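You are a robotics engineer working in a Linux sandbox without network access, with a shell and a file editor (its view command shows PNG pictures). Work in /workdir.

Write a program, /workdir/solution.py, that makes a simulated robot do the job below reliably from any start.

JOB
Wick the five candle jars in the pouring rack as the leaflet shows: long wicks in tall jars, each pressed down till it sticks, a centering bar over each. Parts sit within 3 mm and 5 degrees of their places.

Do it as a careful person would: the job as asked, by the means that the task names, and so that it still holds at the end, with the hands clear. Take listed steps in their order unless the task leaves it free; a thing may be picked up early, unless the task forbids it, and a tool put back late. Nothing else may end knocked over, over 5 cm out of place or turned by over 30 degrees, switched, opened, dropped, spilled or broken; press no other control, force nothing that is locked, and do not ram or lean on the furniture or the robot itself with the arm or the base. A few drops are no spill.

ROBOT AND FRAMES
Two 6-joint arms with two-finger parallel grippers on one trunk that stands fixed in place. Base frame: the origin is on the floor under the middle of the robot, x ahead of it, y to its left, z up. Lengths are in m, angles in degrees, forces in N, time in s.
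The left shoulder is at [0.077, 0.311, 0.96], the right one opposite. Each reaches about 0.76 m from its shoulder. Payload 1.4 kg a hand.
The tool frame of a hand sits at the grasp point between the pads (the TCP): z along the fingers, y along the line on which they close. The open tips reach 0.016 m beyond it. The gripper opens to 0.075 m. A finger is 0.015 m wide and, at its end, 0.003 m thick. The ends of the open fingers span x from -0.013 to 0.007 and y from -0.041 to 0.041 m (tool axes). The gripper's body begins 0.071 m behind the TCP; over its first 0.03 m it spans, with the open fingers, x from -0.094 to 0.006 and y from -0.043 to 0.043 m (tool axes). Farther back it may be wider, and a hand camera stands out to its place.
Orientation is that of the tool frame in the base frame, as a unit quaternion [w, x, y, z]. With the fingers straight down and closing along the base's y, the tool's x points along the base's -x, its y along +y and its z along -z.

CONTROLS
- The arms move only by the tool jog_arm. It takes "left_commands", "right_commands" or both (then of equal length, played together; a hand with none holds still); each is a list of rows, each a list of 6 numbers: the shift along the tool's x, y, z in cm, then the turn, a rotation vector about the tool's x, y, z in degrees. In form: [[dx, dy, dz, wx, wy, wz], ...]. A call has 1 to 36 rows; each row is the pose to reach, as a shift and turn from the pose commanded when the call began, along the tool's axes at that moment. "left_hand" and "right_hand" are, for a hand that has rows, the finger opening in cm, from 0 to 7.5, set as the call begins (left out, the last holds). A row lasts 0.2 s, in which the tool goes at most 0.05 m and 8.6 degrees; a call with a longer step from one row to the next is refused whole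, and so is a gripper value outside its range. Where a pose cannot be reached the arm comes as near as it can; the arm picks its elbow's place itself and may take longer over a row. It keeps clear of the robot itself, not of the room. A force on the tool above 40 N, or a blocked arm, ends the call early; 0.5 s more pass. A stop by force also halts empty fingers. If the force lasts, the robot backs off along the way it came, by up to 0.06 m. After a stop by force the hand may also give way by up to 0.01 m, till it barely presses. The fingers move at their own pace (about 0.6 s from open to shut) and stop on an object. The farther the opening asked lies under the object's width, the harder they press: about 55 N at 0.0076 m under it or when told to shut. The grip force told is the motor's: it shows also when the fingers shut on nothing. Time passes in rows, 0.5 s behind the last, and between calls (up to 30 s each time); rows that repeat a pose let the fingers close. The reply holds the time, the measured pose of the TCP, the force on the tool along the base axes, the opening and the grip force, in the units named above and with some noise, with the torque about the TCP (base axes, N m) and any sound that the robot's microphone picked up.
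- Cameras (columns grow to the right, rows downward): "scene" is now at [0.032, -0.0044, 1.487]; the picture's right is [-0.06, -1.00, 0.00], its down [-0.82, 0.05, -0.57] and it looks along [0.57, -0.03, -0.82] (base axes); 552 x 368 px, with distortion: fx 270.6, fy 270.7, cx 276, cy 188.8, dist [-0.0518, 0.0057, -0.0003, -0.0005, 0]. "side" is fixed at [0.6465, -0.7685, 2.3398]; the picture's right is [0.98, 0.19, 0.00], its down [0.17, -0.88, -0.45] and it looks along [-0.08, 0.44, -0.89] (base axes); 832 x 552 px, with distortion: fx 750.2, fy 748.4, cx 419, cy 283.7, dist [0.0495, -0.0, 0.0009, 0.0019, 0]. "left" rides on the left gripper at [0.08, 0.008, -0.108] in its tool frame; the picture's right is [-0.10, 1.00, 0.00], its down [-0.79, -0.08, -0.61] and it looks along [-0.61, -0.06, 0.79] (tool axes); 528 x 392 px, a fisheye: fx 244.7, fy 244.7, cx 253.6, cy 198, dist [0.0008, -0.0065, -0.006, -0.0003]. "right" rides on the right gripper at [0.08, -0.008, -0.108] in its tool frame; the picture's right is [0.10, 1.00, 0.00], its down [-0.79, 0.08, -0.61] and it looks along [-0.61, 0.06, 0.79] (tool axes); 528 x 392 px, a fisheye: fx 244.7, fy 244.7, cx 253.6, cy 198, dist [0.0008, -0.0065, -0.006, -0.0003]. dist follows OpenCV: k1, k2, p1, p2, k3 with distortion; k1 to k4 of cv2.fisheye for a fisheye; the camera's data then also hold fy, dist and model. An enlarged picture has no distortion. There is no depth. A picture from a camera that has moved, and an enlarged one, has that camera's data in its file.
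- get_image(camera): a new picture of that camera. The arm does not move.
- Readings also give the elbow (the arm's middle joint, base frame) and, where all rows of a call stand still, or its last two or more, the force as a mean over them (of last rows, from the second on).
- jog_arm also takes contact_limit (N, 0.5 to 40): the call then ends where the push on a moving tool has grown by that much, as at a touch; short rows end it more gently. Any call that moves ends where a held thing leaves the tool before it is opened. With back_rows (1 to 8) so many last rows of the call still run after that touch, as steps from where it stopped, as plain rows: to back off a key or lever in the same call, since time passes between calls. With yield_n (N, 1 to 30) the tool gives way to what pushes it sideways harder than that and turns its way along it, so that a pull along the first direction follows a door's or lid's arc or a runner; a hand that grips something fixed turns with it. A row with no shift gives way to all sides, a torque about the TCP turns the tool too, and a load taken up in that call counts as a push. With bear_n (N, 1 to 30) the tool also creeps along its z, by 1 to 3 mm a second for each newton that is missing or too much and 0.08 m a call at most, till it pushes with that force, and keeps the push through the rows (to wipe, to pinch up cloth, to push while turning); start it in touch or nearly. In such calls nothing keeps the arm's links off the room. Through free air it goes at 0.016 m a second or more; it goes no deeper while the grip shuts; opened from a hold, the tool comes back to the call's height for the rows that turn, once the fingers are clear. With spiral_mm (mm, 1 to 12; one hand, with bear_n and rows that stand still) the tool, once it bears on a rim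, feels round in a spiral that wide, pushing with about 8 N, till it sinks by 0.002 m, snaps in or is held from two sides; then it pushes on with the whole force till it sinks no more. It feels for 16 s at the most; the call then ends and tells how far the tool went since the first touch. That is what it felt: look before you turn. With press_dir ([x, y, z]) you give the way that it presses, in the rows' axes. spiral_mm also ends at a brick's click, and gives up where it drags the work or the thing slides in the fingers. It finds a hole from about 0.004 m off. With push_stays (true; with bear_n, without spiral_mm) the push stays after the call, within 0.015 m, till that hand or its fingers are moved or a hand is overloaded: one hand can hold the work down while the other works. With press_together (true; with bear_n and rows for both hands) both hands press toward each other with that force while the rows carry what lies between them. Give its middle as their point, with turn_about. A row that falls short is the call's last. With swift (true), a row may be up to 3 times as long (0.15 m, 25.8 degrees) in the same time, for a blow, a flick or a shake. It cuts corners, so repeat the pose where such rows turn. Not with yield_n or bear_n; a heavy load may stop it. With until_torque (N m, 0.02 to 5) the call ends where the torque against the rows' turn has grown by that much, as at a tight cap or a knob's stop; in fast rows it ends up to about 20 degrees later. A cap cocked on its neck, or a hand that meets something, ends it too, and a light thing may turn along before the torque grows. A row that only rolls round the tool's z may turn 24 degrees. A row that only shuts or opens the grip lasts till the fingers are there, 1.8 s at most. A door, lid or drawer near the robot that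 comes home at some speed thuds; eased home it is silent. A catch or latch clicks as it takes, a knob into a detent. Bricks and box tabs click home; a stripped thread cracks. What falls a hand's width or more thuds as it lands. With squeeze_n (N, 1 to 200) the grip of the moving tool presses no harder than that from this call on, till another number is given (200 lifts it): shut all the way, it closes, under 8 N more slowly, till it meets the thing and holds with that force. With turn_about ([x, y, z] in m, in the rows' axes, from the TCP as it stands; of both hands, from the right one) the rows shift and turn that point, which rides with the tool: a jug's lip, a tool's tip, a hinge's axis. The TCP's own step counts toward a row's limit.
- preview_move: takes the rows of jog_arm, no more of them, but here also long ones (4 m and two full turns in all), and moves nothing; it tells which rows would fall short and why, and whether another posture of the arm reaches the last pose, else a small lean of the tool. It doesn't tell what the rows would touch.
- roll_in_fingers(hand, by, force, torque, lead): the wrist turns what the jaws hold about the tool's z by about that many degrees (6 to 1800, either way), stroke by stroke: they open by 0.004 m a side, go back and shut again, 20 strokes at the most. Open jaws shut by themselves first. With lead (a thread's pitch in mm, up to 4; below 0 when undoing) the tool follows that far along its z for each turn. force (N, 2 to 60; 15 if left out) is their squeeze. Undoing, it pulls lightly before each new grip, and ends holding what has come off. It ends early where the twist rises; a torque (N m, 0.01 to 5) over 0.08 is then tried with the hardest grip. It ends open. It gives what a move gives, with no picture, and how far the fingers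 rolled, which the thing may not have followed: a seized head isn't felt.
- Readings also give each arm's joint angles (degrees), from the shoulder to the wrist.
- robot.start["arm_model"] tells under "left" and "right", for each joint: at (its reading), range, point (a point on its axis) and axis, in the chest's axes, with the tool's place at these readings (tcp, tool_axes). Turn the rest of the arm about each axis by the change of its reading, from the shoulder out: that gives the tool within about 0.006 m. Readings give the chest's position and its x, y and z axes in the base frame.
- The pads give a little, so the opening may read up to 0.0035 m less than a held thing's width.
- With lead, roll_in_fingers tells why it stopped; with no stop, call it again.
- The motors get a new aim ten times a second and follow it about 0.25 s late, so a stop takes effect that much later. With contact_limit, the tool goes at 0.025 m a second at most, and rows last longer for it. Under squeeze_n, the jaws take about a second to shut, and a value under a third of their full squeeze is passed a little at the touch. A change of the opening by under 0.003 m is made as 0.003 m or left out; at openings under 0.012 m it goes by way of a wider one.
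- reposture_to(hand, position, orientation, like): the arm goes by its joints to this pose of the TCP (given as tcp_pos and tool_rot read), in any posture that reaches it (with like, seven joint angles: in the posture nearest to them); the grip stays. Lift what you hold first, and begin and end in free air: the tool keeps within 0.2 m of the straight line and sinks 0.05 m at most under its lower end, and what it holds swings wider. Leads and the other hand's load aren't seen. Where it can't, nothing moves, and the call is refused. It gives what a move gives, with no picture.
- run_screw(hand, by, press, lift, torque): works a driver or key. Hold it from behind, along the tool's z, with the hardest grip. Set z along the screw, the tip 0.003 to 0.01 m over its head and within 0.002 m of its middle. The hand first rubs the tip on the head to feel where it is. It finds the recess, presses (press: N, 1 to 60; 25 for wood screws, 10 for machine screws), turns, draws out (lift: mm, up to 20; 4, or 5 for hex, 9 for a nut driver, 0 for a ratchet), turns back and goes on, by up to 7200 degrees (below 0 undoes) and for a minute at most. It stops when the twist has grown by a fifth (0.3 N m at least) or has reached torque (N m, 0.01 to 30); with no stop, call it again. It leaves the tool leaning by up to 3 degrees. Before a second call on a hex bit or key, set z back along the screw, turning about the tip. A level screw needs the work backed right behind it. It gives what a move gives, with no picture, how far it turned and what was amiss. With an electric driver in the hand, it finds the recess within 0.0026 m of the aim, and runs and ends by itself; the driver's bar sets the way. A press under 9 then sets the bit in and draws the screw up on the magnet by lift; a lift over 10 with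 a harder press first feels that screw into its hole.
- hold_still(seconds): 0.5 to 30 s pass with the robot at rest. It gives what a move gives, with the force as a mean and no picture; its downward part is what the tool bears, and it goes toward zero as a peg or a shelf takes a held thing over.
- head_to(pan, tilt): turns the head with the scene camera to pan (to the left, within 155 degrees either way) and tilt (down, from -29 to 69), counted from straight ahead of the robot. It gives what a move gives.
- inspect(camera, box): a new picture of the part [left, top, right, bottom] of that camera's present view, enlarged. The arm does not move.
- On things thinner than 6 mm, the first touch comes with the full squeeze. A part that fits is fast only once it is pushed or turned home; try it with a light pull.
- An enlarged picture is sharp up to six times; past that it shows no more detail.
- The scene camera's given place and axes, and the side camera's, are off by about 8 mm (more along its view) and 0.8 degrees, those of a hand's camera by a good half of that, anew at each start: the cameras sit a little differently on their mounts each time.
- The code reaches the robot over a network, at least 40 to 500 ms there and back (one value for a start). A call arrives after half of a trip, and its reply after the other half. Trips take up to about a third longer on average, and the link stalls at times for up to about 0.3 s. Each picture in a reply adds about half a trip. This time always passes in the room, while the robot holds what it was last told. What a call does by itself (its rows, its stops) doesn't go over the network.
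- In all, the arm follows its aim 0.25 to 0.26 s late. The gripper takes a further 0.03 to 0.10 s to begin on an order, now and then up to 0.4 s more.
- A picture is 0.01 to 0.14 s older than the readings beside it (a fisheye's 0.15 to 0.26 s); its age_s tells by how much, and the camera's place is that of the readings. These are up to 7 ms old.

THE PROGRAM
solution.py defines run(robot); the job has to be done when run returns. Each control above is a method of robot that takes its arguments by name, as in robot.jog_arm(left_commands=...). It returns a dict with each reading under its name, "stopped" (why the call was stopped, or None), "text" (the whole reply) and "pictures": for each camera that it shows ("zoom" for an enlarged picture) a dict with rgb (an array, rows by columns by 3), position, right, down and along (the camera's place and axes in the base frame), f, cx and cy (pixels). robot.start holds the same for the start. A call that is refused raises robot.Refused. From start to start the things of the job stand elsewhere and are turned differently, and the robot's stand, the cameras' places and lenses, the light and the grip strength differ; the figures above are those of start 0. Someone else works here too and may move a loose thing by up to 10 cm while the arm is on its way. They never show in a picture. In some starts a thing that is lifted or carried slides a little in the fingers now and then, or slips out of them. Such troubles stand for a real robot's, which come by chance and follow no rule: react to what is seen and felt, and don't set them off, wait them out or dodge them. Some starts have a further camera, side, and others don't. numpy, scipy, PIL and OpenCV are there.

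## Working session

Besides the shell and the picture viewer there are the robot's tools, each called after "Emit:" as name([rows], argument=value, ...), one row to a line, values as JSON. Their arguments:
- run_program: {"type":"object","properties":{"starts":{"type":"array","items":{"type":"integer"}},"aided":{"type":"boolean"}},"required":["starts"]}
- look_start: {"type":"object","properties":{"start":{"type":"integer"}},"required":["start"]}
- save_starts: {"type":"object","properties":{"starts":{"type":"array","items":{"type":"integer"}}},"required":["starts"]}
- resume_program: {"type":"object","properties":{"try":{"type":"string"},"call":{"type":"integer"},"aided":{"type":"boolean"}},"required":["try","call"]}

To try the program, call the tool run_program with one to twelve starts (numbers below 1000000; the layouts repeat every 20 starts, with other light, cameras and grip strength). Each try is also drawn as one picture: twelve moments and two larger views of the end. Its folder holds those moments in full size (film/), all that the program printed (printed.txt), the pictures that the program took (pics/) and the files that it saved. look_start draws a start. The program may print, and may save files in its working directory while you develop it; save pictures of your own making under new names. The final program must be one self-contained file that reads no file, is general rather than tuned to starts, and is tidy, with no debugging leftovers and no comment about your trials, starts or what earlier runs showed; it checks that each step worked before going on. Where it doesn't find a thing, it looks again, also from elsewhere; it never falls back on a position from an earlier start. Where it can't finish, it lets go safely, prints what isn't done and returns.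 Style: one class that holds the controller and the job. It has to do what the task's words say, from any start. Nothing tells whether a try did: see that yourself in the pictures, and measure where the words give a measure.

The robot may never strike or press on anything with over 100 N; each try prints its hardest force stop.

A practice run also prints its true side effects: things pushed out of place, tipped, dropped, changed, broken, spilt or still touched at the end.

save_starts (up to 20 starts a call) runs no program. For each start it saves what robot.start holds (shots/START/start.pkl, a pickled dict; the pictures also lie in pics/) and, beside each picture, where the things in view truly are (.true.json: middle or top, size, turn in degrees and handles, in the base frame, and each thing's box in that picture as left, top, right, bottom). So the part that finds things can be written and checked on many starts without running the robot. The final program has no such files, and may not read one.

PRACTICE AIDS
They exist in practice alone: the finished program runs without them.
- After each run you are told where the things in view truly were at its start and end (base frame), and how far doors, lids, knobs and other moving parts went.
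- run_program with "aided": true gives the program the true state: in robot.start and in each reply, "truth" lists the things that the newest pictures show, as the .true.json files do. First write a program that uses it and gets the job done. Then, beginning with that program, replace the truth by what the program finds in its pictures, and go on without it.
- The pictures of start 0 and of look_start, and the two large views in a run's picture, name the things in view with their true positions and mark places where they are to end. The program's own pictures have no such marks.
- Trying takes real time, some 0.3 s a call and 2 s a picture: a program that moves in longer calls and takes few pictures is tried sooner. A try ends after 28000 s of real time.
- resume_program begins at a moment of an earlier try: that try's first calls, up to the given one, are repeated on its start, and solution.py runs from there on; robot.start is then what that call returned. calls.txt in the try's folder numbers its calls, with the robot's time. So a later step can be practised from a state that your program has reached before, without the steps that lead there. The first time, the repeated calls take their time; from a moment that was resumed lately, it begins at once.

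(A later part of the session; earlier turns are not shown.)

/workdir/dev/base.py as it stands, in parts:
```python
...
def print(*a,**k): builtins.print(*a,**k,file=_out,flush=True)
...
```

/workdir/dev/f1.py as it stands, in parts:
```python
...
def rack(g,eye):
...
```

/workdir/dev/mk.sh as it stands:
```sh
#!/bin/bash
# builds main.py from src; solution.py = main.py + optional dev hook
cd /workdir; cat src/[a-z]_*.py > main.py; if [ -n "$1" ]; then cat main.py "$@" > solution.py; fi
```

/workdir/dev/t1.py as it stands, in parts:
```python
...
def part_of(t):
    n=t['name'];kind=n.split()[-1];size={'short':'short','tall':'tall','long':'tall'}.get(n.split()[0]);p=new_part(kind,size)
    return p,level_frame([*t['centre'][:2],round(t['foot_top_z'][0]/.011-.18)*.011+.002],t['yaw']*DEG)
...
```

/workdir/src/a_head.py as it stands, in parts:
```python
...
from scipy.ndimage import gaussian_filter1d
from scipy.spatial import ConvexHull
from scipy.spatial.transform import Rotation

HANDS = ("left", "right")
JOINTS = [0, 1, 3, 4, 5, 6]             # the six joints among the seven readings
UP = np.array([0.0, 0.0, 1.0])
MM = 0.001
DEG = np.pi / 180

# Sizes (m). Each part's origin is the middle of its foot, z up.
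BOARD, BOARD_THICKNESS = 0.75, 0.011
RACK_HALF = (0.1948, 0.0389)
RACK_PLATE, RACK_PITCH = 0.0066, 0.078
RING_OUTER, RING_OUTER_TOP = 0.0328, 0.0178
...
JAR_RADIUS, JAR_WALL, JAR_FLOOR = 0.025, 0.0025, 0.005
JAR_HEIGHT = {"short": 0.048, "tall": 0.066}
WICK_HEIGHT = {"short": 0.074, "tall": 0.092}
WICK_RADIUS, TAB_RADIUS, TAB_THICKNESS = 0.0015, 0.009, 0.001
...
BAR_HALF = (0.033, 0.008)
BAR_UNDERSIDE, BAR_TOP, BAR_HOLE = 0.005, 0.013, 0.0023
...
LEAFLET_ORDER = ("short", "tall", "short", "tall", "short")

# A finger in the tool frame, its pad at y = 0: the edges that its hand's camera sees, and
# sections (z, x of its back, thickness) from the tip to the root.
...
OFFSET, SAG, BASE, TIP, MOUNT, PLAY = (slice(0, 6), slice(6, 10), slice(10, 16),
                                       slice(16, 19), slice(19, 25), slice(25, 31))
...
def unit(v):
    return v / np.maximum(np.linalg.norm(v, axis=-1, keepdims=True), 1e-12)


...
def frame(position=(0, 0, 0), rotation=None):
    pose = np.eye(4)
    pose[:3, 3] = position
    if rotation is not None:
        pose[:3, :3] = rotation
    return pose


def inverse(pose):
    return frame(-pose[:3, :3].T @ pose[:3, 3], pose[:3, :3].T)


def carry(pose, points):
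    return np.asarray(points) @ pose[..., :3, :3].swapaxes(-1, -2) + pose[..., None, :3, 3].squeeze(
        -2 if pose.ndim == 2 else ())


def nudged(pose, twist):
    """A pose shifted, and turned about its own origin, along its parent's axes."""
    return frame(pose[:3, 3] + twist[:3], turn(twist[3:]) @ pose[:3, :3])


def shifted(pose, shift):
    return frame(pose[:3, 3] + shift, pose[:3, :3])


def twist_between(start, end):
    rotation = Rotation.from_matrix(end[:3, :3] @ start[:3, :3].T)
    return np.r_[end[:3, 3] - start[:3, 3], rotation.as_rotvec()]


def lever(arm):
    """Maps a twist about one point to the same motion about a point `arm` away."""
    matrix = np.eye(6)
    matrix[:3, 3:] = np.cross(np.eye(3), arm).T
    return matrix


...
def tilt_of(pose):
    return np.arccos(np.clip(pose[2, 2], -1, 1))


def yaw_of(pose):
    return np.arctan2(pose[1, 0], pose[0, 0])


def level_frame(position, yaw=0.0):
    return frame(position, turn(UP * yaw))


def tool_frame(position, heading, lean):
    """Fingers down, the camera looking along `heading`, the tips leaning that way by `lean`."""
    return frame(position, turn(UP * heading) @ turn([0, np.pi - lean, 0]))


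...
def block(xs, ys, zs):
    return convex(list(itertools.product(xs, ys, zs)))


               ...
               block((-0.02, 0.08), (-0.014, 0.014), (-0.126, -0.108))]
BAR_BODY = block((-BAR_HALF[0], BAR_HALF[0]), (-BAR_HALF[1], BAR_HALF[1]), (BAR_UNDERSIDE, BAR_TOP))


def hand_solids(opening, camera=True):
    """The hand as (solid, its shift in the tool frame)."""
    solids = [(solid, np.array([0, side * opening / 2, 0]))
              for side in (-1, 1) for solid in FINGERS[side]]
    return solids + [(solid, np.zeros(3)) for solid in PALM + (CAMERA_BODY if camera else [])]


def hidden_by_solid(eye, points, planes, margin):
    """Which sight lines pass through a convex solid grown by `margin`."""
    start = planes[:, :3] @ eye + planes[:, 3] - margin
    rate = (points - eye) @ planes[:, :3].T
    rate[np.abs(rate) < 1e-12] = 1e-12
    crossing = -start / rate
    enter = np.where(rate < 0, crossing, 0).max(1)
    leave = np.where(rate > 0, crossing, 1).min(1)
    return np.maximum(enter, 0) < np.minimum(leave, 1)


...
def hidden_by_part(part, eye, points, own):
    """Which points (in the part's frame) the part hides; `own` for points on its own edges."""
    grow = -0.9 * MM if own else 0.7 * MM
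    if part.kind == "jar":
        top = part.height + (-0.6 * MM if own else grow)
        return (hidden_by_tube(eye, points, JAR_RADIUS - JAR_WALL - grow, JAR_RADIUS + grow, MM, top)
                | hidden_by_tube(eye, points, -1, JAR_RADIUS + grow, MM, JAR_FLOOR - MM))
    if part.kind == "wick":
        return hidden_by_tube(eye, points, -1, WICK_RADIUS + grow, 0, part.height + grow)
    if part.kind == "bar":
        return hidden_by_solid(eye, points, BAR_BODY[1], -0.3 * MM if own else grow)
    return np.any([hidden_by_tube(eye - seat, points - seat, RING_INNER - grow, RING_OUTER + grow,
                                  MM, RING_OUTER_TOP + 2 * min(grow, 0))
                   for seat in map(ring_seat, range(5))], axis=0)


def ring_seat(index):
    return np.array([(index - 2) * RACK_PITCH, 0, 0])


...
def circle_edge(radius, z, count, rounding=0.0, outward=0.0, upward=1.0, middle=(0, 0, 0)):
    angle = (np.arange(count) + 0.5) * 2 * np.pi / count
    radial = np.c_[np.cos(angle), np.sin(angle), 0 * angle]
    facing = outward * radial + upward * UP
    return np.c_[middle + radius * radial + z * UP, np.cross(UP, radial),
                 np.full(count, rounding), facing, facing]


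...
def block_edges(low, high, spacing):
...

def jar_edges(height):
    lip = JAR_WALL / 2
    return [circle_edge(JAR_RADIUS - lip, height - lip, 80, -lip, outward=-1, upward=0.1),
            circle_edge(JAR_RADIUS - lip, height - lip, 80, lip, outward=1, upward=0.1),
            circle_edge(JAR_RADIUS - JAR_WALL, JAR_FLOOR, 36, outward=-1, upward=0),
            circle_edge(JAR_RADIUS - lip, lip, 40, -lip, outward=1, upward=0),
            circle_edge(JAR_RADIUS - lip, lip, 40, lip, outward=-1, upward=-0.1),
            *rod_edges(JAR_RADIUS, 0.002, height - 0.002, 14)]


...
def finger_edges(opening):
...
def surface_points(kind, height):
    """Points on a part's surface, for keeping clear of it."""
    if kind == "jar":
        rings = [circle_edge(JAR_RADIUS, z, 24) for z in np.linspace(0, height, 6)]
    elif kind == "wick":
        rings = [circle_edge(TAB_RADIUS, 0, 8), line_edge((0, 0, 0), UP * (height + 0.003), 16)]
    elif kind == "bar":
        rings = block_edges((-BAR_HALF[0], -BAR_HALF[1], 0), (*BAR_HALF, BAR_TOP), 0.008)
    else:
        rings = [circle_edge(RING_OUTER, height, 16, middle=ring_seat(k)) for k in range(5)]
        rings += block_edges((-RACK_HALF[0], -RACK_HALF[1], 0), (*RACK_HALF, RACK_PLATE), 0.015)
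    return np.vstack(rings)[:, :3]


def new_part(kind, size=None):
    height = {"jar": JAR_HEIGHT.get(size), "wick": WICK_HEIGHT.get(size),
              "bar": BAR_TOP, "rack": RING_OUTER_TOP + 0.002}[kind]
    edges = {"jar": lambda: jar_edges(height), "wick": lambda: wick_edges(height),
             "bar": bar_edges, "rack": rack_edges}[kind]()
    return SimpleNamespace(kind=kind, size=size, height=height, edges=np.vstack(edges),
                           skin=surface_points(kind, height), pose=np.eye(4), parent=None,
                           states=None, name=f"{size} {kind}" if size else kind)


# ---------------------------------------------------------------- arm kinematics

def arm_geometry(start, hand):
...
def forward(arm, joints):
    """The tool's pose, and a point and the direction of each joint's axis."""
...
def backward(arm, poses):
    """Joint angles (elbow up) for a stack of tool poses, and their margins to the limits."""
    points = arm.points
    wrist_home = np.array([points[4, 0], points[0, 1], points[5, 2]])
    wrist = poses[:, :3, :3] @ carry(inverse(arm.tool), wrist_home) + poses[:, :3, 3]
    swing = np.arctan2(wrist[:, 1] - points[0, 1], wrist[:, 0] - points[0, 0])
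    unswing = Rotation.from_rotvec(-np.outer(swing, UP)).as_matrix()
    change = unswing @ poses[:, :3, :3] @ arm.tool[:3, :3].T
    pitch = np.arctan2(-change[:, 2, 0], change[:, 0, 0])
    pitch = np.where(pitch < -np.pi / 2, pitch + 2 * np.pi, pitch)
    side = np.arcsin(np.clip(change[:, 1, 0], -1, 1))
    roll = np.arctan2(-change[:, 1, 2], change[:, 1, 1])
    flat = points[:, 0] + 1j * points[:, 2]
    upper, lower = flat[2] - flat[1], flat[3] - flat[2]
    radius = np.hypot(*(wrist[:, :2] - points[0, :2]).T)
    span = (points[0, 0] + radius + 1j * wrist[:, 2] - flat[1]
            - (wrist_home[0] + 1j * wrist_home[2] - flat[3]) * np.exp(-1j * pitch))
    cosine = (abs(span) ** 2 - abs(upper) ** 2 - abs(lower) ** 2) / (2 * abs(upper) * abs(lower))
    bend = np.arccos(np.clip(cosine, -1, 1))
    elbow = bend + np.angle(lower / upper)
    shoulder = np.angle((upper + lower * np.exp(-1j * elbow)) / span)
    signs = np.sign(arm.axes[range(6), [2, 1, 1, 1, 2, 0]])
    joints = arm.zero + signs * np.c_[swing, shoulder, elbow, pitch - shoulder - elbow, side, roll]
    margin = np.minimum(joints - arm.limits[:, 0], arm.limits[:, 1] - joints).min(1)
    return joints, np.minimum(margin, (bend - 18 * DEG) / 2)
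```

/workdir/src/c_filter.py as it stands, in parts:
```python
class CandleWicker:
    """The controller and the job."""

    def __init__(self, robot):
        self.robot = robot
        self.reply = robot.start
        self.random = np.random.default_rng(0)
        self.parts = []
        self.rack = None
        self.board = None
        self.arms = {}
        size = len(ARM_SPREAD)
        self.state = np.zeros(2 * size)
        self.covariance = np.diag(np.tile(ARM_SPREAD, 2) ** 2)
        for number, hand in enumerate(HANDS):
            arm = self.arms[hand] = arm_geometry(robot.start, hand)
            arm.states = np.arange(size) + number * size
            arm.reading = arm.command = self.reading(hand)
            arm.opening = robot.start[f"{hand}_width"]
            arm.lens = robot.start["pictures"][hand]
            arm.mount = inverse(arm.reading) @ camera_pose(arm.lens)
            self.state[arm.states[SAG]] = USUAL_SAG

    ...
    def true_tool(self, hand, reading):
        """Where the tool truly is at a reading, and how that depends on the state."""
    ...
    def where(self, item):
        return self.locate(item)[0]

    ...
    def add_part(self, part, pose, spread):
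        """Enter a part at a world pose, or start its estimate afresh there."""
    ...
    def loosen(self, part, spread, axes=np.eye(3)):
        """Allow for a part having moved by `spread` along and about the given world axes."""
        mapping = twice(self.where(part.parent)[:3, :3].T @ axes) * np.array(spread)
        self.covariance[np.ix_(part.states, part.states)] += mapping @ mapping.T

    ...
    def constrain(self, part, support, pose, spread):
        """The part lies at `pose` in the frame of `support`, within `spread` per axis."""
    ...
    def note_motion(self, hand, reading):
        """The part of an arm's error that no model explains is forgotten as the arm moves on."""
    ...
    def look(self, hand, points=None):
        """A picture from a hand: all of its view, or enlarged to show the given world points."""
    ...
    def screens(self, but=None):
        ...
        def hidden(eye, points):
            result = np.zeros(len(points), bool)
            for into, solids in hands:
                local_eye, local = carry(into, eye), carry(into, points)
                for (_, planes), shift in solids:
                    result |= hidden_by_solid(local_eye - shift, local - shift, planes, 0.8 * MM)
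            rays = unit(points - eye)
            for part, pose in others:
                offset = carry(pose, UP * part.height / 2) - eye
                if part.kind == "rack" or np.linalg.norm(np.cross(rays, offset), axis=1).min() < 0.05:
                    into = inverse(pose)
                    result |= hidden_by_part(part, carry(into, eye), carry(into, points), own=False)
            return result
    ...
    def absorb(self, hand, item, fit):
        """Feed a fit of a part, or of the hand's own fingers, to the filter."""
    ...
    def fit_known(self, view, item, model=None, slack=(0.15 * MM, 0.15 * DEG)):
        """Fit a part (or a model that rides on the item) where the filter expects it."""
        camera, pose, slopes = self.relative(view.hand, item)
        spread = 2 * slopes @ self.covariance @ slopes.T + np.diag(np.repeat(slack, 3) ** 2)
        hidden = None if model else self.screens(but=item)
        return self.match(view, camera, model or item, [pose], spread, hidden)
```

View /workdir/v/a.png

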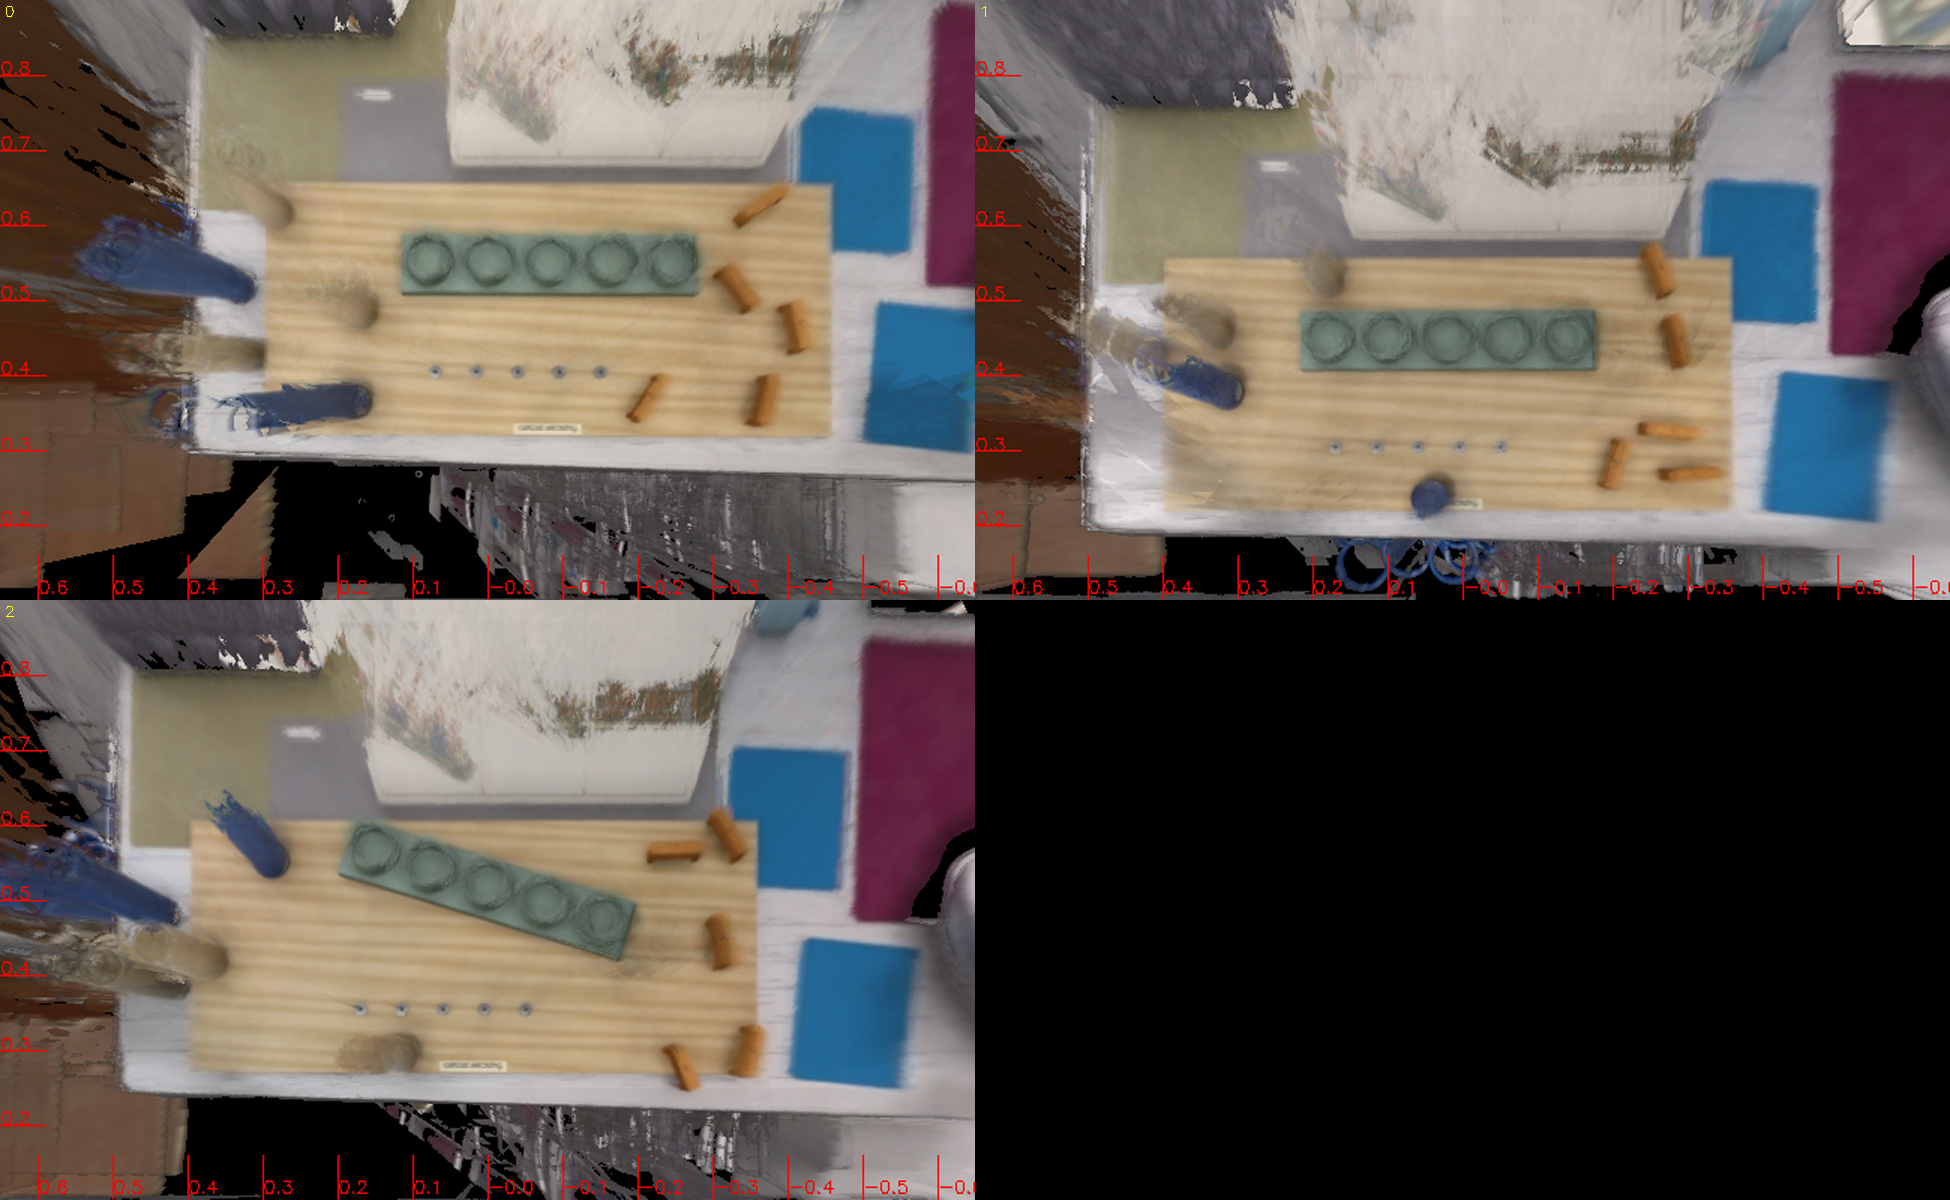

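```bash
cd /workdir && export OMP_NUM_THREADS=1 && python3 - <<'E'
s=open('src/a_head.py').read()
s=s.replace("from scipy.spatial import ConvexHull\n","from scipy.spatial import ConvexHull, cKDTree\n")
s=s.replace("""# Sizes (m). Each part's origin is the middle of its foot, z up.
BOARD, BOARD_THICKNESS = 0.75, 0.011
""","""# Sizes (m). Each part's origin is the middle of its foot (the board's, of its top), z up.
BOARD, BOARD_THICKNESS, BOARD_HALF = 0.75, 0.011, (0.168, 0.378)
TABLE = BOARD - BOARD_THICKNESS
""")
s=s.replace("""BAR_BODY = block((-BAR_HALF[0], BAR_HALF[0]), (-BAR_HALF[1], BAR_HALF[1]), (BAR_UNDERSIDE, BAR_TOP))
""","""BAR_BODY = block((-BAR_HALF[0], BAR_HALF[0]), (-BAR_HALF[1], BAR_HALF[1]), (BAR_UNDERSIDE, BAR_TOP))
BOARD_BODY = block((-BOARD_HALF[0], BOARD_HALF[0]), (-BOARD_HALF[1], BOARD_HALF[1]),
                   (-BOARD_THICKNESS, 0))
# Balls (x, y, z, radius) in the tool frame that cover a hand.
HAND_BALLS = np.array([(-0.01, 0, -0.015, 0.05), (-0.044, 0, -0.085, 0.08), (0.03, 0, -0.117, 0.03),
                       (0.09, 0, -0.117, 0.035), (-0.044, 0, -0.17, 0.055)])
""")
s=s.replace("""    if part.kind == "bar":
        return hidden_by_solid(eye, points, BAR_BODY[1], -0.3 * MM if own else grow)
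""","""    if part.kind == "bar":
        return hidden_by_solid(eye, points, BAR_BODY[1], -0.3 * MM if own else grow)
    if part.kind == "board":
        return hidden_by_solid(eye, points, BOARD_BODY[1], -3 * MM)
""")
s=s.replace('''def jar_edges(height):''','''def board_edges():
    return block_edges(BOARD_BODY[0].min(0), BOARD_BODY[0].max(0), 0.006)


def jar_edges(height):''')
s=s.replace('''    else:
        rings = [circle_edge(RING_OUTER, height, 16''','''    elif kind == "board":
        rings = [edge for edge in board_edges() if edge[0, 2] > -1e-6]
    else:
        rings = [circle_edge(RING_OUTER, height, 24''')
s=s.replace('''"bar": BAR_TOP, "rack": RING_OUTER_TOP + 0.002}[kind]''','''"bar": BAR_TOP, "rack": RING_OUTER_TOP + 0.002, "board": 0.0}[kind]''')
s=s.replace('''"bar": bar_edges, "rack": rack_edges}[kind]()''','''"bar": bar_edges, "rack": rack_edges, "board": board_edges}[kind]()''')
s=s.replace('''"""Joint angles (elbow up) for a stack of tool poses, and their margins to the limits."""''','''"""Joint angles (elbow up) for a stack of tool poses, and how far the elbow is bent."""''')
s=s.replace('''    margin = np.minimum(joints - arm.limits[:, 0], arm.limits[:, 1] - joints).min(1)
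    return joints, np.minimum(margin, (bend - 18 * DEG) / 2)
''','''    return joints, bend
''')
s=s.replace('''def shifted(pose, shift):
    return frame(pose[:3, 3] + shift, pose[:3, :3])
''','''def shifted(poses, shift):
    poses = poses.copy()
    poses[..., :3, 3] += shift
    return poses
''')
s=s.replace('''def lever(arm):''','''def between(start, end, shift, angle):
    """Poses on the straight way from start to end, in steps no longer than given."""
    twist = twist_between(start, end)
    count = int(max(np.linalg.norm(twist[:3]) / shift, np.linalg.norm(twist[3:]) / angle)) + 1
    return [nudged(start, twist * step / count) for step in range(1, count + 1)]


def capped(vector, length):
    return vector * min(1, length / max(np.linalg.norm(vector), 1e-12))


def lever(arm):''')
s=s.replace('''def hidden_by_solid(''','''def hand_gaps(tools, opening, points, most=0.02):
    """How far, up to `most`, each of a stack of tool poses keeps the hand from the points."""
    gaps = np.full(len(tools), most)
    if len(tools) and len(points):
        points = points[cKDTree(tools[:, :3, 3]).query(points)[0] < 0.25]
        local = ((points - tools[:, None, :3, 3]) @ tools[:, :3, :3]).astype(np.float32)
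        which, near = np.nonzero(np.abs(local[..., 1]) < max(0.05, opening / 2 + 0.025) + most)
        local = local[which, near]
        for (corners, planes), shift in hand_solids(opening):
            boxed = ((local > corners.min(0) + shift - most)
                     & (local < corners.max(0) + shift + most)).all(1)
            outside = ((local[boxed] - shift) @ planes[:, :3].T + planes[:, 3]).max(1)
            np.minimum.at(gaps, which[boxed], outside)
    return gaps


def hand_corners(opening):
    return np.vstack([corners + shift for (corners, _), shift in hand_solids(opening)])


def hidden_by_solid(''')
s=s.replace('''# ---------------------------------------------------------------- arm kinematics
''','''def symmetries(part):
    """Turns about a part's axis that leave it looking the same."""
    count = 2 if part.kind == "bar" else 24
    return np.array([level_frame((0, 0, 0), 2 * np.pi * k / count) for k in range(count)])


def grips(part):
    """Ways to hold a part: the tool's pose in the part's frame, the width held and a cost."""
    if part.kind == "jar":
        spots = [(UP * (part.height - depth), 0, 2 * JAR_RADIUS, 0.004, cost)
                 for depth, cost in ((0.014, 0), (0.008, 0.5))]
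    elif part.kind == "wick":
        spots = [(UP * (part.height - depth), 0, 2 * WICK_RADIUS, along, cost)
                 for depth, along, cost in ((0.011, 0.005, 0), (0.012, 0.0135, 1.5), (0.03, 0.013, 2))]
    else:
        middle = (BAR_UNDERSIDE + BAR_TOP) / 2
        spots = [((x, 0, middle), heading, width, along, cost + extra)
                 for x, heading, width, cost in ((0, 0, 2 * BAR_HALF[1], 0), (-0.013, 0, 2 * BAR_HALF[1], 0.8),
                                                 (0.013, 0, 2 * BAR_HALF[1], 0.8),
                                                 (0, np.pi / 2, 2 * BAR_HALF[0], 0.4))
                 for along, extra in ((0.0100, 0), (0.0125, 0.3), (0.0145, 0.8))]
    ways = []
    for point, heading, width, along, cost in spots:
        pad = frame([(0.016 - along) / 3, 0, -along])
        tools = np.array([tool_frame(point, heading, lean) @ pad
                          for lean in np.arange(-180, 180, 5) * DEG])
        tools = tools[hand_gaps(tools, width + 0.012, part.skin) > 0.004]
        ways.append(SimpleNamespace(tools=tools, width=width, cost=cost))
    return ways


# ---------------------------------------------------------------- arm kinematics
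''')
open('src/a_head.py','w').write(s)
s=open('src/c_filter.py').read()
s=s.replace('''class CandleWicker:''','''class Trouble(Exception):
    """A step did not go as planned."""


class CandleWicker:''')
s=s.replace('''            arm.lens = robot''','''            arm.holding = None
            arm.lens = robot''')
s=s.replace('''if part.kind == "rack" or np.linalg''','''if part.kind in ("rack", "board") or np.linalg''')
open('src/c_filter.py','w').write(s)
E
cat > src/d_track.py <<'E'

    def calibrate_camera(self, hand):
        """Find how the camera sits on its hand, from the fingers at two openings."""
        for opening in (0.075, 0.04):
            self.set_opening(hand, opening)
            fingers = SimpleNamespace(kind="fingers",
                                      edges=np.vstack(finger_edges(self.arms[hand].opening)))
            view = self.look(hand, carry(self.where(hand), fingers.edges[fingers.edges[:, 2] > -0.025, :3]))
            fit = self.fit_known(view, hand, fingers)
            if fit is None or fit.quality < 0.5:
                return False
            self.absorb(hand, hand, fit)
        return True

    def track(self, view, part, play=(2.5 * MM, 3 * DEG)):
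        """Update a part from a view, allowing for it having moved a little.

        Returns True if it was found, False if it is missing, None if it is out of sight.
        """
        fit = self.fit_known(view, part)
        if fit is None or fit.share < (0.06 if part.kind == "rack" else 0.25):
            return None
        if fit.quality < SURE_FIT or fit.strain > 15:
            wider = self.fit_known(view, part, slack=play)
            if wider is not None and wider.quality > max(fit.quality + 0.06, FAIR_FIT):
                self.loosen(part, np.repeat(play, 3))
                fit = wider
        if fit.quality < FAIR_FIT:
            return False
        self.loosen(part, np.repeat([0.03 * MM, 0.02 * DEG], 3))
        self.absorb(view.hand, part, fit)
        return True

    def outline_of(self, part):
        return carry(self.where(part), part.skin)

    def observe(self, hand, parts, points=None):
        """Look closely at some parts; tell for each what `track` found."""
        if points is None:
            points = np.vstack([self.outline_of(part) for part in parts])
        view = self.look(hand, points)
        return [self.track(view, part) for part in parts]

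    def rest_on_board(self, part):
        """If a part stands level at the board's height, it stands on the board."""
        pose = self.where(part)
        if tilt_of(pose) < 4 * DEG and abs(pose[2, 3] - BOARD) < 4 * MM:
            self.constrain(part, None, level_frame([*pose[:2, 3], BOARD], yaw_of(pose)),
                           [1, 1, 0.25 * MM, 0.15 * DEG, 0.15 * DEG, 10])
E
cat > src/e_move.py <<'E'

    # ------------------------------------------------------------ moving

    def jog(self, hand, commands, **options):
        """Send an arm through commanded poses. Returns why it stopped early, or None."""
        arm = self.arms[hand]
        for first in range(0, len(commands), 24):
            batch, into = commands[first:first + 24], inverse(arm.command)
            rows = [(twist_between(np.eye(4), into @ pose) / np.repeat([0.01, DEG], 3)).tolist()
                    for pose in batch]
            self.reply = self.robot.jog_arm(**{f"{hand}_commands": rows}, **options)
            for side in HANDS:
                self.note_motion(side, self.reading(side))
                self.arms[side].opening = self.reply[f"{side}_width"]
            arm.command = batch[-1]
            if self.reply["stopped"]:
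                arm.command = arm.reading
                return self.reply["stopped"]
        return None

    def set_opening(self, hand, opening, **options):
        opening = min(opening, 0.075)
        if opening == 0 or abs(opening - self.arms[hand].opening) > 1.5 * MM:
            self.jog(hand, [self.arms[hand].command], **{f"{hand}_hand": 100 * opening}, **options)

    def reading_for(self, hand, tool):
        """What the arm has to read for its tool to be truly at this pose."""
        reading = tool
        for _ in range(3):
            reading = reading @ inverse(self.true_tool(hand, reading)[0]) @ tool
        return reading

    def steer(self, hand, tool, pace=0.012, lead=0.004, **options):
        """Move straight to a nearby tool pose, making up for how the arm trails its command."""
        arm = self.arms[hand]
        lag = twist_between(arm.reading, arm.command)
        command = nudged(self.reading_for(hand, tool), np.r_[capped(lag[:3], lead), capped(lag[3:], DEG)])
        stopped = self.jog(hand, between(arm.command, command, pace, 4 * DEG) + [command], **options)
        self.check_grip(hand)
        return stopped

    def align(self, hand, tool, within, tries=5):
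        """Steer to a tool pose until the hand is within the given distance of it, sideways."""
        for _ in range(tries):
            error = twist_between(self.where(hand), tool)
            if (np.linalg.norm(error[:2]) < within and abs(error[2]) < max(within, 1.2 * MM)
                    and np.linalg.norm(error[3:]) < 0.8 * DEG):
                return True
            self.steer(hand, tool)
        return False

    def check_grip(self, hand):
        arm = self.arms[hand]
        if arm.holding is not None and arm.opening < arm.held_width - 1.2 * MM:
            raise Trouble(f"the {arm.holding.name} slipped out of the {hand} hand")

    def joints_for(self, hand, tools):
        """Joint angles for a stack of true tool poses, and how much room the limits leave."""
        arm = self.arms[hand]
        own = self.state[arm.states]
        joints, bend = backward(arm, shifted(tools, -own[BASE][:3]))
        read = joints - own[OFFSET]
        room = np.minimum(read - arm.limits[:, 0], arm.limits[:, 1] - read).min(1)
        return joints, np.minimum(room, (bend - 18 * DEG) / 2)

    def arm_balls(self, hand, tool):
        """Balls (x, y, z, radius) that cover an arm with its tool at this pose."""
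        points = forward(self.arms[hand], self.joints_for(hand, tool[None])[0][0])[1]
        links = np.vstack([np.linspace(points[k], points[k + 1], 4) for k in (1, 2, 3)])
        return np.vstack([np.c_[links, np.full(len(links), 0.055)],
                          np.c_[carry(tool, HAND_BALLS[:, :3]), HAND_BALLS[:, 3]]])

    def gap_to_other_arm(self, hand, tools, others=None):
        """How far the arm stays from the other one, as it stands or at the given tool poses."""
        other = OTHER[hand]
        theirs = np.vstack([self.arm_balls(other, tool) for tool in others or [self.where(other)]])
        own = np.array([self.arm_balls(hand, tool) for tool in tools])
        return (np.linalg.norm(own[:, :, None, :3] - theirs[:, :3], axis=3)
                - own[:, :, None, 3] - theirs[:, 3]).min(axis=(1, 2))

    def obstacles(self, but=()):
        """Surface points of all known things, save the given and the held ones."""
        return np.vstack([np.zeros((0, 3))] + [
            self.outline_of(part) for part in self.parts
            if part.parent not in HANDS and not any(part is other for other in but)])

    def room_gaps(self, points, farthest):
        """How far points stay above the board or table, and before what stands behind them."""
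        floor, back = BOARD, farthest + 0.035
        if self.board is not None:
            pose = self.where(self.board)
            over = (np.abs(carry(inverse(pose), points)[..., :2]) < np.array(BOARD_HALF) + 2 * MM).all(-1)
            floor, back = np.where(over, BOARD, TABLE), max(back, pose[0, 3] + BOARD_HALF[0] + 0.012)
        return points[..., 2] - floor, back + 0.2 * (points[..., 2] - BOARD) - points[..., 0]

    def path_gaps(self, hand, path, obstacles):
        """How far the hand, and what it holds, stay from everything at each pose of a path."""
        arm = self.arms[hand]
        points, gaps = hand_corners(arm.opening), hand_gaps(path, arm.opening, obstacles, 0.03)
        if arm.holding is not None:
            load = carry(arm.holding.pose, arm.holding.skin)
            points = np.vstack([points, load])
            gaps = np.minimum(gaps, cKDTree(obstacles).query(carry(path, load))[0].min(1) - 3 * MM)
        above, before = self.room_gaps(carry(path, points), path[[0, -1], 0, 3].max())
        return np.minimum(gaps, np.minimum(above, before + 0.015).min(1))

    def within_reach(self, hand, tools):
        """The poses, drawn in towards the shoulder where the arm doesn't get there."""
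        tools = tools.copy()
        for _ in range(20):
            short = self.joints_for(hand, tools)[1] < 0
            inward = unit((self.arms[hand].points[0] - tools[short, :3, 3]) * [1, 1, 0])
            tools[short, :3, 3] += 0.004 * inward
        return tools

    def plan_path(self, hand, goal):
        """The lowest free way to a tool pose: up, across and down."""
        arm, start, obstacles = self.arms[hand], self.where(hand), self.obstacles()
        joints = self.joints_for(hand, np.array([start, goal]))[0]
        count = int(max(np.abs(joints[1] - joints[0]).max() / (2 * DEG),
                        np.linalg.norm(goal[:3, 3] - start[:3, 3]) / 0.008)) + 2
        sweep = shifted(np.array([forward(arm, angles)[0] for angles in np.linspace(*joints, count)]),
                        self.state[arm.states[BASE]][:3])
        sweep[0], sweep[-1] = start, goal
        ends = np.minimum(self.path_gaps(hand, sweep[[0, -1]], obstacles) - 1.5 * MM, 0.016)
        best = (-np.inf, None)
        for height in np.arange(0, 0.22, 0.015) + min(start[2, 3], goal[2, 3]):
            across = sweep.copy()
            across[:, 2, 3] = np.maximum(np.linspace(start[2, 3], goal[2, 3], count), height)
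            across[1:-1] = self.within_reach(hand, across[1:-1])
            for end, near in ((0, 1), (-1, -2)):
                if across[end, 2, 3] > sweep[end, 2, 3] + MM:
                    across[end] = self.within_reach(hand, across[[end]])[0]
            legs = [between(start, across[0], 0.008, 2 * DEG), list(across),
                    between(across[-1], goal, 0.008, 2 * DEG)]
            path = np.array(sum(legs, []))
            away = np.linalg.norm((path[:, None, :3, 3] - sweep[[0, -1], :3, 3])[..., :2], axis=2)
            away += 0.2 * np.linalg.norm(path[:, None, :3, :3] - sweep[[0, -1], :3, :3], axis=(2, 3))
            wanted = np.minimum((ends + 0.4 * away).min(1), 0.016)
            spare = (self.path_gaps(hand, path, obstacles) - wanted).min()
            if spare > best[0] and self.joints_for(hand, across)[1].min() > -3 * DEG:
                best = (spare, legs)
            if best[0] >= 0:
                break
        if best[0] < -0.008:
            raise Trouble(f"there is no free way for the {hand} hand")
        return best[1]

    def travel(self, hand, goal):
        """Go to a tool pose by a free way; the other arm makes room if need be."""
        arm = self.arms[hand]
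        legs = self.plan_path(hand, goal)
        if self.gap_to_other_arm(hand, sum(legs, [])[::3] + [goal]).min() < 0.015:
            self.park(OTHER[hand])
        pace = 0.024 if arm.holding else 0.036
        for leg in legs:
            commands = [arm.command]
            for tool in leg[2:-1:3] + leg[-1:]:
                commands += between(commands[-1], self.reading_for(hand, tool), pace + 0.006, 7.5 * DEG)
            change = twist_between(commands[0], commands[-1])
            if np.linalg.norm(change[:3]) > 4 * MM or np.linalg.norm(change[3:]) > DEG:
                stopped = self.jog(hand, commands[1:] + commands[-1:])
                self.check_grip(hand)
                if stopped:
                    raise Trouble(f"the {hand} arm was stopped: {stopped}")
        arm.command = arm.reading

    def park(self, hand):
        """Draw a hand back to its own side, well above everything."""
        side = 1 if hand == "left" else -1
        goal = tool_frame([0.29, side * 0.44, BOARD + 0.22], side * 20 * DEG, 0)
        if np.linalg.norm(self.where(hand)[:3, 3] - goal[:3, 3]) > 0.02:
            commands = [self.arms[hand].command]
            for tool in sum(self.plan_path(hand, goal), [])[::3] + [goal]:
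                commands += between(commands[-1], self.reading_for(hand, tool), 0.04, 7.5 * DEG)
            self.jog(hand, commands[1:])
            self.arms[hand].command = self.arms[hand].reading

    def vantages(self, hand, target, distances, leans, height=0.0):
        """Free tool poses from which the camera sees a point clear of the fingers."""
        arm = self.arms[hand]
        sight = np.array([-np.sin(14 * DEG), 0, np.cos(14 * DEG)])
        tools = np.array([tool_frame(target, heading, lean * DEG) @ frame(-arm.mount[:3, 3] - distance * sight)
                          for heading in np.arange(24) * 15 * DEG for lean in leans for distance in distances])
        tools = tools[(self.joints_for(hand, tools)[1] > 6 * DEG) & (tools[:, 2, 3] > BOARD + height)]
        above, before = self.room_gaps(carry(tools, hand_corners(0.075)), target[0])
        free = np.minimum(np.minimum(above, before + 0.015).min(1),
                          hand_gaps(tools, 0.075, self.obstacles(), 0.03))
        return tools[free > 0.022]
E
cat > src/f_plan.py <<'E'

    # ------------------------------------------------------------ planning

    def rate_holds(self, hand, part, pose, tools, opening, rise, obstacles):
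        """For each grip: the cost of holding the part with it at `pose`, and the tool's pose."""
        options = (pose @ symmetries(part))[None] @ tools[:, None]
        flat = options.reshape(-1, 4, 4)
        cost = np.full(len(flat), np.inf)
        index = np.nonzero(flat[:, 2, 2] < -np.cos(75 * DEG))[0]
        room = np.minimum(self.joints_for(hand, flat[index])[1],
                          self.joints_for(hand, shifted(flat[index], UP * rise))[1])
        index, room = index[room > 2 * DEG], room[room > 2 * DEG]
        corners = hand_corners(opening)
        above, before = self.room_gaps(carry(flat[index], corners), pose[0, 3])
        tips = corners[:, 2] > 0
        gap = np.minimum(above[:, ~tips].min(1), before.min(1) + 0.005)
        fine = (above[:, tips].min(1) > 1.2 * MM) & (gap > 3 * MM)
        index, room = index[fine], room[fine]
        gap = np.minimum(gap[fine], hand_gaps(flat[index], opening, obstacles, 0.016))
        lean = np.arccos(-flat[index, 2, 2].clip(-1, 1))
        cost[index] = np.where(gap > 2.5 * MM, 0, np.inf) + (
            2 * np.maximum(1 - room / (12 * DEG), 0) ** 2 + 5 * np.maximum(1 - gap / 0.016, 0) ** 3
            + (lean / (50 * DEG)) ** 2)
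        cost = cost.reshape(options.shape[:2])
        best = cost.argmin(1)
        return cost.min(1), options[np.arange(len(best)), best]

    def holds(self, part, pose, rise):
        """For each hand and kind of grip, the costs and tool poses of `rate_holds`."""
        obstacles = self.obstacles(but=[part])
        return {(hand, number): self.rate_holds(hand, part, pose, way.tools, way.width + OPEN_BY,
                                                rise, obstacles)
                for hand in HANDS for number, way in enumerate(part.grips)}

    @staticmethod
    def best_move(part, first, second):
        """The cheapest way to take a part with one of the first holds to one of the second."""
        (hand, number), total = min(((key, first[key][0] + second[key][0] + part.grips[key[1]].cost)
                                     for key in first), key=lambda option: option[1].min())
        best = total.argmin()
        return SimpleNamespace(cost=total[best], hand=hand, width=part.grips[number].width,
                               tool=first[hand, number][1][best])

    def free_spots(self, part, count):
        """Places on the board with room to put a part down, the handiest first."""
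        grid = np.array(list(itertools.product(np.linspace(-1, 1, 12), np.linspace(-1, 1, 30), [0])))
        spots = carry(self.where(self.board), grid * (np.r_[BOARD_HALF, 0] - 0.04))
        others = self.obstacles(but=[part, self.board])
        room = cKDTree(others[:, :2]).query(spots[:, :2])[0] - np.abs(part.skin[:, :2]).max()
        reach = np.max([np.linalg.norm((spots - arm.points[0])[:, :2], axis=1)
                        for arm in self.arms.values()], axis=0)
        score = np.minimum(room, 0.045) - 0.25 * np.maximum(reach - 0.45, 0)
        chosen = []
        for spot in spots[np.argsort(-score)][room[np.argsort(-score)] > 0.012]:
            if len(chosen) < count and all(np.linalg.norm(spot - other) > 0.045 for other in chosen):
                chosen.append(spot)
        return chosen

    def laid_down(self, part, attitude, count):
        """Poses in which a part could be put down on the board, turned as `attitude`."""
        lowest = (part.skin @ attitude.T)[:, 2].min()
        middle = attitude @ (UP * part.height / 2) * [1, 1, 0]
        round_one = part.kind != "bar" and attitude[2, 2] > 0.999
        yaws = [0] if round_one else np.arange(0, 180 if attitude[2, 2] > 0.999 else 360, 22.5) * DEG
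        return [level_frame(spot - UP * lowest, yaw) @ frame(-middle, attitude)
                for spot in self.free_spots(part, count) for yaw in yaws]

    def plan_move(self, part, goal, rise):
        """The next move that takes a part towards a goal: straight there, or to the board first."""
        here = self.holds(part, self.where(part), PICK_RISE)
        there = self.holds(part, goal, rise)
        best = self.best_move(part, here, there)
        best.stop = None
        if best.cost > STOP_COST + 1:
            for stop in self.laid_down(part, np.eye(3), 5):
                halfway = self.holds(part, stop, PICK_RISE)
                move = self.best_move(part, here, halfway)
                move.cost += STOP_COST + self.best_move(part, halfway, there).cost
                move.stop = stop
                best = min(best, move, key=lambda option: option.cost)
        return best

    def seat(self, kind, station):
        """Where a part of this kind belongs, in the frame of the rack."""
        height = {"jar": 0, "wick": JAR_FLOOR, "bar": JAR_HEIGHT[LEAFLET_ORDER[station]] - BAR_UNDERSIDE}
        return level_frame(ring_seat(station) + UP * (RACK_PLATE + height[kind]), np.pi / 2)

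    @staticmethod
    def way_in(kind, station):
        """How far a part goes down from where it first meets its seat."""
        size = LEAFLET_ORDER[station]
        return {"jar": RING_OUTER_TOP - RACK_PLATE, "wick": JAR_HEIGHT[size] - JAR_FLOOR,
                "bar": WICK_HEIGHT[size] + JAR_FLOOR - JAR_HEIGHT[size]}[kind]
E
python3 - <<'E'
s=open('/workdir/src/a_head.py').read()
s=s.replace('''JOINTS = [0''','''OTHER = {"left": "right", "right": "left"}
JOINTS = [0''')
s=s.replace('''# A finger in the tool frame''','''FAIR_FIT, SURE_FIT = 0.5, 0.75          # shares of a model's edges found in a picture
OPEN_BY = 0.014                         # the open fingers' room around a part
PICK_RISE = 0.045                       # how far above a grip the hand waits and looks
STOP_COST = 2.5                         # of putting a part down on the way

# A finger in the tool frame''')
s=s.replace('''    return SimpleNamespace(kind=kind, size=size, height=height, edges=np.vstack(edges),
                           skin=surface_points(kind, height), pose=np.eye(4), parent=None,
                           states=None, name=f"{size} {kind}" if size else kind)
''','''    part = SimpleNamespace(kind=kind, size=size, height=height, edges=np.vstack(edges),
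                           skin=surface_points(kind, height), pose=np.eye(4), parent=None,
                           states=None, name=f"{size} {kind}" if size else kind)
    part.grips = grips(part) if kind in ("jar", "wick", "bar") else []
    return part
''')
open('/workdir/src/a_head.py','w').write(s)
E
dev/mk.sh; cat > dev/t4.py <<'E'
import sys,json;sys.path[:0]=['dev','.']
from t1 import *
def setup(s):
    st=pickle.load(open(f'shots/{s}/start.pkl','rb'));w=CandleWicker(SimpleNamespace(start=st));tr={}
    import glob
    for f in glob.glob(f'shots/{s}/pics/*.true.json'):
        j=json.load(open(f))
        for t in (j if isinstance(j,list) else j['things']):tr[tuple(t['centre'])]=t
    for t in tr.values():
        p,T=part_of(t)
        if t['tilt']>5:T[2,3]=.745
        w.add_part(p,T,[MM]*6)
    w.rack=[p for p in w.parts if p.kind=='rack'][0]
    c=np.mean([p.pose[:3,3] for p in w.parts if p.kind=='wick'],0);w.board=new_part('board');w.add_part(w.board,frame([c[0]+.083,c[1]-.04,BOARD]),[MM]*6)
    return w
if __name__=='__main__':
  for s in map(int,sys.argv[1:]):
    w=setup(s);t0=time.time();done=[];print('start',s)
    for kind in('jar','wick','bar'):
        out=[]
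        for k in(0,2,4,1,3):
            goal=w.where(w.rack)@w.seat(kind,k)
            opts=[(w.plan_move(p,goal,w.way_in(kind,k)+.015),p) for p in w.parts if p.kind==kind and p.size in(None,LEAFLET_ORDER[k]) and not any(p is d for d in done)][:1]
            m,p=min(opts,key=lambda o:o[0].cost);out.append(f"{m.hand[0]}{m.cost:.1f}{'*' if m.stop is not None else ''}/{np.degrees(np.arcsin(m.tool[2,0])):.0f}/{m.width*1000:.0f}")
            p.pose=goal;done.append(p)
        print('  ',kind,' '.join(out),round(time.time()-t0))
E
python3 dev/t4.py 11 16
```

```text
start 11
   jar l0.5/5/50 l0.5/5/50 l1.9/-35/50 l0.0/-0/50 r0.2/-15/50 1
   wick l0.2/10/3 l0.3/15/3 r0.2/10/3 l0.3/15/3 r0.2/10/3 5
   bar r5.4*/-30/16 r1.3/-25/66 r0.4/-0/66 l2.1/-40/66 r0.6/-10/66 16
start 16
   jar l2.0/-40/50 l3.6/-55/50 l3.7*/10/50 l0.7/-30/50 l2.0/-50/50 2
   wick l0.7/-25/3 l1.4/-40/3 r0.8/-30/3 l1.1/-35/3 r1.4/-35/3 4
   bar r6.8*/-40/16 r4.5/-45/16 r3.0/-30/16 r5.8*/-10/16 r3.5/-35/16 25
```

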